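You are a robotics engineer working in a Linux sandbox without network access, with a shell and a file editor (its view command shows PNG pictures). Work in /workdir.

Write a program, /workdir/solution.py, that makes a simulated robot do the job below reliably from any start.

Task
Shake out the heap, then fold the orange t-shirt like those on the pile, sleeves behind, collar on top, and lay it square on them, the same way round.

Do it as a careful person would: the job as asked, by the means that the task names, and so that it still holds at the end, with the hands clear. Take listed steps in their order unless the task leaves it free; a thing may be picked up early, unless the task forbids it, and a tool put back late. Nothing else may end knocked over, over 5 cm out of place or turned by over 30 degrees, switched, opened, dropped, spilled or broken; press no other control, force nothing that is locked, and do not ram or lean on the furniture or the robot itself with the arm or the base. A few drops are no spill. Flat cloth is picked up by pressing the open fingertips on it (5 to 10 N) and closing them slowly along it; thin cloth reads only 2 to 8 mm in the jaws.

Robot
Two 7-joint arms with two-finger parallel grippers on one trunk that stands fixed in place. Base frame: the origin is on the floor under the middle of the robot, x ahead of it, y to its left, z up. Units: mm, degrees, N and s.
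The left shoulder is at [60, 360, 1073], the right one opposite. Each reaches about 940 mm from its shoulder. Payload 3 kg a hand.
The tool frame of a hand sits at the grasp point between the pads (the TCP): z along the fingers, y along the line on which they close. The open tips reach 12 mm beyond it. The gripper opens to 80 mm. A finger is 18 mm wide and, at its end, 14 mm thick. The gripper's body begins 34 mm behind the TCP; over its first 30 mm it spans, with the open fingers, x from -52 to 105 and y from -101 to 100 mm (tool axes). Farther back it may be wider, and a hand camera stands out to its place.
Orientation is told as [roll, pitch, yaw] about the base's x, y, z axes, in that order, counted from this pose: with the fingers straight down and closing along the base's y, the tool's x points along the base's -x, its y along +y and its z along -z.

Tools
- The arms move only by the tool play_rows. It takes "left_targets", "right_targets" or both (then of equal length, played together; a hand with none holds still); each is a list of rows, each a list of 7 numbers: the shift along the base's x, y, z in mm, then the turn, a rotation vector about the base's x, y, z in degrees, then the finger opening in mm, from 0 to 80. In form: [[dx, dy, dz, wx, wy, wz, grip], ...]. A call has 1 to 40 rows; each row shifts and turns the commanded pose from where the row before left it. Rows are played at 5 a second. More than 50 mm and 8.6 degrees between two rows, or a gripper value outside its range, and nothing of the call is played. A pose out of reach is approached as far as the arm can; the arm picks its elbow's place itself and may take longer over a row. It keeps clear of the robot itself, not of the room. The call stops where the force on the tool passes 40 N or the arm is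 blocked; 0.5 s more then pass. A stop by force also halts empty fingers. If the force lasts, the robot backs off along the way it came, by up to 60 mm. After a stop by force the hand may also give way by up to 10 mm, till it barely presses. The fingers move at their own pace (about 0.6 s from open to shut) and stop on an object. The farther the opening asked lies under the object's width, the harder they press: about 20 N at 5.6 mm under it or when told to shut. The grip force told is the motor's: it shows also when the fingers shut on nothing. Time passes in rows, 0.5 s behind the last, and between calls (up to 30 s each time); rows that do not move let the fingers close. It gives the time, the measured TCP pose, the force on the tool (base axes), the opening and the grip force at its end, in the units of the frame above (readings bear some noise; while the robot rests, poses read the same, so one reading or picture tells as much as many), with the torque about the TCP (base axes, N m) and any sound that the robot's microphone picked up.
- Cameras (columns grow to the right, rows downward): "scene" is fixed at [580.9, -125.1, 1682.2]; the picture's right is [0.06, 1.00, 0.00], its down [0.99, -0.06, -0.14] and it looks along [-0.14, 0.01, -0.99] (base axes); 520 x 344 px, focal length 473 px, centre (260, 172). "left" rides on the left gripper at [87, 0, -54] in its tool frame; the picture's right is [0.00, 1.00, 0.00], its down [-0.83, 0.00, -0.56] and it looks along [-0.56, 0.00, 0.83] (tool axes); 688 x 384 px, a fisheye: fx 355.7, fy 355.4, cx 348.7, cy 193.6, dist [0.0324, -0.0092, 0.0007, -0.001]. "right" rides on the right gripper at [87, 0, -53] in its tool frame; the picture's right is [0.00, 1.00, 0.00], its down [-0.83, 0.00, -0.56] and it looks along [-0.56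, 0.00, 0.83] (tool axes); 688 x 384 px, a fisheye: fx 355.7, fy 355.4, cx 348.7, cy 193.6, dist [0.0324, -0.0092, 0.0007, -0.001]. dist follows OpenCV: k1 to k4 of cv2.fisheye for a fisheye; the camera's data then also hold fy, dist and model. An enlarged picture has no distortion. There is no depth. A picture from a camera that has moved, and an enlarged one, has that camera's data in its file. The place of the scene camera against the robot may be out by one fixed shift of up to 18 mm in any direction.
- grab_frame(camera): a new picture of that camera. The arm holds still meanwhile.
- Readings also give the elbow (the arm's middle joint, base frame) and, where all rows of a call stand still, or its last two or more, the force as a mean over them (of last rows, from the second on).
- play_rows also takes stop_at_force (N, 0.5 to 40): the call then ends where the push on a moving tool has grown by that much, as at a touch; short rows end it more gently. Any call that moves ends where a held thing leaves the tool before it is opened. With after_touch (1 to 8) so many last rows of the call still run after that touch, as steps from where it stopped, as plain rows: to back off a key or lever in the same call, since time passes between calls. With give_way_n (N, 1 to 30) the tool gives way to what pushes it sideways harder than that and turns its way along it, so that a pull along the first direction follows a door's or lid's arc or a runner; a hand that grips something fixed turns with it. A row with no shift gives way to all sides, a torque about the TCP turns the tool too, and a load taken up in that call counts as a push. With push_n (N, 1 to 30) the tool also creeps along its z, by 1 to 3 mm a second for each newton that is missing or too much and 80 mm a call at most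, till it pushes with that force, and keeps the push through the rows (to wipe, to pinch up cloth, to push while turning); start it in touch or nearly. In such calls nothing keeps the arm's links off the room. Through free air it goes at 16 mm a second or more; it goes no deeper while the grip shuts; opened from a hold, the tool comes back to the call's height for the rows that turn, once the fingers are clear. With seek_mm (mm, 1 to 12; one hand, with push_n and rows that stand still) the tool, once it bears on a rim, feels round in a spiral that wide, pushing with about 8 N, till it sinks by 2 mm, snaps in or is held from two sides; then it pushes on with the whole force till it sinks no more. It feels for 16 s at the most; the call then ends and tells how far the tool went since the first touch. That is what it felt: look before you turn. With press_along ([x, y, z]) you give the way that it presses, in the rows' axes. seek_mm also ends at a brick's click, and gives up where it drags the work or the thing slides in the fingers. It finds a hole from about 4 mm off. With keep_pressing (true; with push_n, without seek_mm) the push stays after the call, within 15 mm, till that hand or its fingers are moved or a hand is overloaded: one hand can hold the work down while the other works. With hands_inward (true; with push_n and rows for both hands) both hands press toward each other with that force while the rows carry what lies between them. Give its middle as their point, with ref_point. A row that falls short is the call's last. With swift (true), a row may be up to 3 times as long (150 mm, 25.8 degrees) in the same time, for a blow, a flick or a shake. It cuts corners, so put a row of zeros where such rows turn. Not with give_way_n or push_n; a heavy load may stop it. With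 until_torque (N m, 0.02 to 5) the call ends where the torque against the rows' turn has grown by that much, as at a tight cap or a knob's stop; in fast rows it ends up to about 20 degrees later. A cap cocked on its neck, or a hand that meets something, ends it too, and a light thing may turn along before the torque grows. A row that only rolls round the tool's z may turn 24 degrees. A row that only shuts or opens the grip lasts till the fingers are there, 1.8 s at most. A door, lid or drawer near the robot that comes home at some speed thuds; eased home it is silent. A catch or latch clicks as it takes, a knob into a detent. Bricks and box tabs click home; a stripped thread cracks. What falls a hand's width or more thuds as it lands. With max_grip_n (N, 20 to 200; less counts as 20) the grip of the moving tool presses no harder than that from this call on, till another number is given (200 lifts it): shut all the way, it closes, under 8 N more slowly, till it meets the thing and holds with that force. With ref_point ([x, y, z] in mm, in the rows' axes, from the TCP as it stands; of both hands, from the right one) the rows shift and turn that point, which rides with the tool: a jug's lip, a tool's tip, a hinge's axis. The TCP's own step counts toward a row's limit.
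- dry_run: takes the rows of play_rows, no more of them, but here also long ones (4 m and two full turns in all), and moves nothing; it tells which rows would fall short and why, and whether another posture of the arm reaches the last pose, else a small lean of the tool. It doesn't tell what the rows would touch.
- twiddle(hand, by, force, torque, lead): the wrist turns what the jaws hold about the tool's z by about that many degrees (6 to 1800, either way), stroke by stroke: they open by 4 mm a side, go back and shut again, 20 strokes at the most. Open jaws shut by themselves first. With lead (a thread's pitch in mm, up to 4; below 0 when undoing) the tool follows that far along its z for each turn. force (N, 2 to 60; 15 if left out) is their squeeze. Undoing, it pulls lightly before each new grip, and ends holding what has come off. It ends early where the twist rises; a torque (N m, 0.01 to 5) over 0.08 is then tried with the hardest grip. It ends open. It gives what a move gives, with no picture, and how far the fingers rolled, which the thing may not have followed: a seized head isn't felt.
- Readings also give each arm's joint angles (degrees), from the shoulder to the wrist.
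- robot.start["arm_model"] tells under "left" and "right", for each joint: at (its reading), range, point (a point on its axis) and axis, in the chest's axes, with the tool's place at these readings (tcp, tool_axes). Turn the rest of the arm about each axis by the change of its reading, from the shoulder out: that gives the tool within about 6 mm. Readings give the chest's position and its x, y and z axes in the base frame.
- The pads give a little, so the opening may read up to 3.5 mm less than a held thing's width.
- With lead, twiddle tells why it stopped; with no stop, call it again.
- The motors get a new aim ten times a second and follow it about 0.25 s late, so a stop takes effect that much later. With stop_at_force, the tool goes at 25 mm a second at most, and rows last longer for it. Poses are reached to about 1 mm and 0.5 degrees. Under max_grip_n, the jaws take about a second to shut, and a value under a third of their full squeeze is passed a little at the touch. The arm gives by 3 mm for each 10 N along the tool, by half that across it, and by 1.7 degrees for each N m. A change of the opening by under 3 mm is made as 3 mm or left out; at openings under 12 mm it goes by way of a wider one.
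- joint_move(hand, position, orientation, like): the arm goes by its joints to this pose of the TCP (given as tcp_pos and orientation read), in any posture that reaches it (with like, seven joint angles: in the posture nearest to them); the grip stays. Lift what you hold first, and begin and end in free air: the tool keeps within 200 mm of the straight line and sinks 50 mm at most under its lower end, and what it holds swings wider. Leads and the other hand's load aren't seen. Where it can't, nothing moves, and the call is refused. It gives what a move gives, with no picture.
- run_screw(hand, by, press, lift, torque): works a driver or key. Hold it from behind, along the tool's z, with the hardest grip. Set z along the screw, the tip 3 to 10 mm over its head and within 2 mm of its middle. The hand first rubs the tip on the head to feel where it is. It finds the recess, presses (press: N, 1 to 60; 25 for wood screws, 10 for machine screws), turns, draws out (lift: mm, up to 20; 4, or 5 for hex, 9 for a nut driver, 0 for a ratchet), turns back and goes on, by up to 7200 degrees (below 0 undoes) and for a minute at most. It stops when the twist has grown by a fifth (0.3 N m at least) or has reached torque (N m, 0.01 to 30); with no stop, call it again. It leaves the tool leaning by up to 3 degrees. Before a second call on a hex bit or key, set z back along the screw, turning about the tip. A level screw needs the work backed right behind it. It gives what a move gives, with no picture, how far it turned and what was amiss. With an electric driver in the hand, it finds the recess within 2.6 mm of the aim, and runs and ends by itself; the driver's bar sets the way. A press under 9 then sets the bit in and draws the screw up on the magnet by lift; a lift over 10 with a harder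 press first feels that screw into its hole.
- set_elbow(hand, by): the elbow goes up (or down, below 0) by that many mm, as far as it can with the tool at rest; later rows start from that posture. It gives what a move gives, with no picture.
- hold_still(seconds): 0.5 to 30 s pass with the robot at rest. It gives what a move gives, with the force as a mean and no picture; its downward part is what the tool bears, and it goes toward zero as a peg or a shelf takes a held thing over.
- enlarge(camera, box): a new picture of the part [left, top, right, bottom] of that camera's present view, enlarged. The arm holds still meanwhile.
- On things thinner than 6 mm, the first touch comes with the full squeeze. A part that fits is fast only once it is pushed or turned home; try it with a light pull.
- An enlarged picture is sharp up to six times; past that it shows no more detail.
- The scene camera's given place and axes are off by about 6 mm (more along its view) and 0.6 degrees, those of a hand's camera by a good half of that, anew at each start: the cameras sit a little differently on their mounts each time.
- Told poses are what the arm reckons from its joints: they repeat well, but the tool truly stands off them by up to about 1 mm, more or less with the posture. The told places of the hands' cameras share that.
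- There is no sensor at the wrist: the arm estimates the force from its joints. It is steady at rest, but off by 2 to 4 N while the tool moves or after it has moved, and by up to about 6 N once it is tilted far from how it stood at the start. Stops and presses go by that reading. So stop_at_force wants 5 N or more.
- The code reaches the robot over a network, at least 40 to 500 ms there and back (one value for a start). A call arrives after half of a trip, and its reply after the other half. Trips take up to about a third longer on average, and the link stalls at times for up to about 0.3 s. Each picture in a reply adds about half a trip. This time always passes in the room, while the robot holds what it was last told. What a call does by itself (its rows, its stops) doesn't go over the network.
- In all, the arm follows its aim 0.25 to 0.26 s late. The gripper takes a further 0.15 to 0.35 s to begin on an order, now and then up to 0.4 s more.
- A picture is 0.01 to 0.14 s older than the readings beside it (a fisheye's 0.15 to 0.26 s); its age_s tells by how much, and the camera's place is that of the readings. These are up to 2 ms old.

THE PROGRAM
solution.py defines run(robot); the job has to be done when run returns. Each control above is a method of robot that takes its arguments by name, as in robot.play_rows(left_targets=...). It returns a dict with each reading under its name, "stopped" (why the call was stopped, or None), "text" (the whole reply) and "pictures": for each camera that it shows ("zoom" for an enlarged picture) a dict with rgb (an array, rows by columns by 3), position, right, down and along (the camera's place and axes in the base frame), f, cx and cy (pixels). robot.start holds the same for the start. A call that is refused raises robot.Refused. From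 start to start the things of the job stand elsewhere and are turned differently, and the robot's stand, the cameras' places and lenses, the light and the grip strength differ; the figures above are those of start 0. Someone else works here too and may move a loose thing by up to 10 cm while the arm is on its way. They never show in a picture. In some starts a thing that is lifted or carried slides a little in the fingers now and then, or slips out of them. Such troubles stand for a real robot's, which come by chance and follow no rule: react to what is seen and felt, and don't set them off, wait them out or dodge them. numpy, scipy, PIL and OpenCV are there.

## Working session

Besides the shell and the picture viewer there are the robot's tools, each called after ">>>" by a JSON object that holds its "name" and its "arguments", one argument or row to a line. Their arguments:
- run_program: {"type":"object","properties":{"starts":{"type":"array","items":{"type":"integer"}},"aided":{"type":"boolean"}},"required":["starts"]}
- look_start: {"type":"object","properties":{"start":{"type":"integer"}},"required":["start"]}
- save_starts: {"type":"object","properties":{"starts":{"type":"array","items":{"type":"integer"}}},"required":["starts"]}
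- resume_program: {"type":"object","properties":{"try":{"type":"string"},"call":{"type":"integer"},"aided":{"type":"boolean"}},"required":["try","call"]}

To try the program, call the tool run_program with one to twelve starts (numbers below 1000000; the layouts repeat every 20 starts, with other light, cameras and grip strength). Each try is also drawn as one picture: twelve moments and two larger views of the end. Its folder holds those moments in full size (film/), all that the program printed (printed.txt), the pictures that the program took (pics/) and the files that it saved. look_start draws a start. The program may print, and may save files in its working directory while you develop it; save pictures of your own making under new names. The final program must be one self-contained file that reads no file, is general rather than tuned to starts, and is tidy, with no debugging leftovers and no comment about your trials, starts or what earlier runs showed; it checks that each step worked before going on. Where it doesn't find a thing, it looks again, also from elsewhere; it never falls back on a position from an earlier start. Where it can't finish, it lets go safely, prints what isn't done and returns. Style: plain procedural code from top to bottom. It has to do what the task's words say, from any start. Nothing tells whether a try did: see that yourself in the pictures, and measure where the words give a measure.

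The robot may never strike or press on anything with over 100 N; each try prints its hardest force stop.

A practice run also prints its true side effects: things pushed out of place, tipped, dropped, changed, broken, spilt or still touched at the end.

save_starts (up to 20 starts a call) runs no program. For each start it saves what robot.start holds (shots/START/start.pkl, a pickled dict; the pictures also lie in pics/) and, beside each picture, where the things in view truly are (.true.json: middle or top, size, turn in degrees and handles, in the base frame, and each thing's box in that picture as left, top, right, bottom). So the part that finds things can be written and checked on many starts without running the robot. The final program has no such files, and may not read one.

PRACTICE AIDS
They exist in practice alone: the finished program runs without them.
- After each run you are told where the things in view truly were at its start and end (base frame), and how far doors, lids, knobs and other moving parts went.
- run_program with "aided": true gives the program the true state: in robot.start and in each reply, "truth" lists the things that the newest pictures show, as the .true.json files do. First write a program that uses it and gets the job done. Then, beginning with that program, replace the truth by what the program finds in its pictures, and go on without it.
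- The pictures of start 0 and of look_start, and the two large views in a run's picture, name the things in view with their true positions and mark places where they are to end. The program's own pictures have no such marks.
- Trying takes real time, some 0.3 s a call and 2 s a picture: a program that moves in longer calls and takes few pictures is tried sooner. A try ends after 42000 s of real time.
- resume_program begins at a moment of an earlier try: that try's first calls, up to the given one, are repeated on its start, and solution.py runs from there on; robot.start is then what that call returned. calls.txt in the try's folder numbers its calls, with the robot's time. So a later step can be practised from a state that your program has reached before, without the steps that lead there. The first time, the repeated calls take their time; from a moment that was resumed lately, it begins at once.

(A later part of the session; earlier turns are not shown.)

>>> {"name": "resume_program", "arguments": {
  "try": "037_start158",
  "call": 53
}}

```text
start 158: the program ran to its end; ended at 132 s after 3 calls; force stops 2, the hardest at 64 N; side effects: kid tee is still touched; picture: runs/038_start158/film.png
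truly, at the start (base frame, mm): small t-shirt middle [615.0, -127.0, 775.0], its own corners (two of the hem, then the upper outer ends) [[622.0, -83.0, 741.0], [642.0, -133.0, 742.0], [624.0, -243.0, 741.0], [557.0, -87.0, 741.0]], the middle of its top edge [614.0, -156.0, 796.0], 18% lying open; folded t-shirt middle [624.0, 391.0, 771.0], turned -79.0 degrees; folded t-shirt middle [637.0, 392.0, 750.0], turned -81.0 degrees
truly, at the end (base frame, mm): small t-shirt middle [537.0, -41.0, 748.0], its own corners (two of the hem, then the upper outer ends) [[395.0, -249.0, 758.0], [554.0, -209.0, 742.0], [757.0, 77.0, 747.0], [545.0, 27.0, 756.0]], the middle of its top edge [544.0, 131.0, 741.0], 61% lying open; folded t-shirt middle [637.0, 392.0, 750.0], turned -81.0 degrees; folded t-shirt middle [624.0, 391.0, 771.0], turned -79.0 degrees
stopped in row 1 (right hand): the force on the tool passed its limit at 64 N (the readings are from after the stop); the commanded pose is now the measured one
clock: 131.2
left_tcp_pos: [555.1, 136.2, 755.5]
left_orientation: [0.6, 0.2, -112.1]
left_wrist_force: [-0.1, 0.6, 3.0]
left_mean force: [-0.2, 1.55, 2.34]
left_moment: [-0.03, 0.09, 0.01]
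left_finger_gap: 2.6
left_grip_force: 23.6
left_joint angles: [-1.8, 36.5, 22.7, 124.6, -34.3, 24.3, -63.6]
left_elbow: [309.8, 336.1, 1282.0]
right_tcp_pos: [411.1, -229.9, 754.1]
right_orientation: [-0.3, -0.1, 70.3]
right_wrist_force: [0.7, -0.7, 3.4]
right_mean force: [-2.59, -0.46, 6.61]
right_moment: [0.11, 0.23, 0.12]
right_finger_gap: 3.4
right_grip_force: 34.6
right_joint angles: [10.4, 20.7, 3.8, 156.2, -26.5, 3.2, -29.9]
right_elbow: [244.9, -321.1, 1338.9]
left joints allow a turn about the tool's z of: [160.0, -250.0]
right joints allow a turn about the tool's z of: [220.0, -210.0]
chest position: [0.2, 0.3, 1073.0]
chest axes: [[1.0, 0.0, 0.0001], [0.0, 1.0, 0.0], [-0.0001, 0.0, 1.0]]
stops so far: 2, the hardest at 64 N
stopped in row 1 (right hand): the force on the tool passed its limit at 64 N (the readings are from after the stop); the commanded pose is now the measured one
```

```bash
cd /workdir; cp dev/final_033.py solution.py; cmp solution.py runs/037_start158/solution.py && echo "solution.py = the file of the last batch"; grep -n "#" solution.py | grep -v "^[0-9]*:# ---" | cut -c1-190; grep -n "open(\|truth\|pickle\|import " solution.py; python3 - <<'E'
import ast,re
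s=open('/workdir/solution.py').read(); t=ast.parse(s)
names=[n.name for n in t.body if isinstance(n,ast.FunctionDef)]+re.findall(r'^([A-Z_]+) =',s,re.M)
print('unused:',[n for n in names if len(re.findall(r'\b'+n+r'\b',s))<2])
E
```

```text
solution.py = the file of the last batch
17:# Plan views: cell [i, j] shows the table at x = CORNER[0] + i * CELL, y = CORNER[1] + j * CELL.
22:# The flat shirt: u across it from its middle, v along it from the hem.
28:# The folds. Cloth rolls round a fold, so the lines lie a little outside the edges that they give.
30:FOLD = np.array([93.0, 411.0])  # u of the side fold that is held, and v where it meets the shoulder
31:FAR_FOLD = (113.0, 103.0)  # u of the other side fold, at the shoulder and at the hem
32:CREASE = 208.0  # v of the fold across
33:STAGGER = np.array([6.0, -9.0])  # from the middle of the pile's top shirt to that of the whole pile: along it, across it
35:# The hands.
36:TIP = 12.0  # from the TCP to the fingertips
37:SWIFT = 90.0  # length of a row with empty hands
38:NOD = 15.0  # inward lean that keeps the wrists apart when the hands work side by side
39:ROLL = 24.0  # further inward lean that keeps the side folds shut while the strip hangs
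40:PITCH = {'left': 8.0, 'right': 28.0}  # forward lean over the pile
42:MIDDLE = np.array([630.0, -90.0])  # of the area where both hands work
43:MOST_LAYS = 4  # how often the shirt is laid flat before it is shaken out afresh
44:LAST_ROUND = 1300.0  # no new round is begun after this time
170:    red = red + 0.12 * ((plan[..., 0] > 247) & (yellow > 0.1))  # overexposed cloth shows by its lack of blue
180:    wood = covered & (red > -0.2) & (red < 0.1) & (yellow > -0.18) & (yellow < 0.5)  # it looks yellower in the shade
214:# A lie is (x, y, turn, fold direction, fold offset): the flat shirt, folded over once at most, set on the table.
328:# A pose is (x, y, z, yaw, lean x, lean y): fingers down, turned by yaw, their tips leaning that way.
329:# A waypoint is (pose, finger opening), with None to keep the opening.
385:    stretch = np.hypot(along - 207, np.sqrt(out @ out - along ** 2) - 88)  # from the shoulder to the wrist
492:# A grasp is (tip, inward): a point of the shirt's outline and the way into the cloth from it.
523:    openings = np.r_[[gap] * 2 * (force - 7), np.linspace(gap, 0, int(gap / 5.5) + 1), 0, 0]  # a firmer press takes longer to build up
531:        hands[name].update(inset=inset, ridge=gap / 2 - 4)  # ridge: the cloth gathered from each side
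601:        elif variances[1] > 85 ** 2:  # drawn out but still rolled up: it opens only when it hangs from its side
615:        # Hung from one end and drawn out on the table, the shirt shows its far end.
690:    pinch(grasps, 24.0, 70.0, swing=wrap(bearing(goal) - bearing(collar)), thickness=2.7)  # both the front and the back
750:    # If laying it flat did not help, its front and back may have shifted, and then the hem's corners are false ones.
782:# A place of the pile is (x, y, direction of the collar).
994:    rig.update(robot=robot, clock=0.0, nod=0.0, table=740.0, pile=40.0)  # both heights are rough till they are felt
8:import cv2
9:import numpy as np
10:from scipy.ndimage import binary_fill_holes
11:from scipy.optimize import minimize
12:from scipy.spatial.transform import Rotation
unused: ['run']
```

```bash
cd /workdir; cmp solution.py runs/037_start158/solution.py && python3 -m py_compile solution.py && echo "solution.py is the file of the last batch"; grep -c "folding again" runs/037_start*/printed.txt | grep -v ":0"; grep -l "left the tool\|holds no cloth" runs/037_start*/printed.txt
```

```text
solution.py is the file of the last batch
runs/037_start149/printed.txt:2
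runs/037_start154/printed.txt:1
runs/037_start157/printed.txt:1
runs/037_start158/printed.txt:1
```

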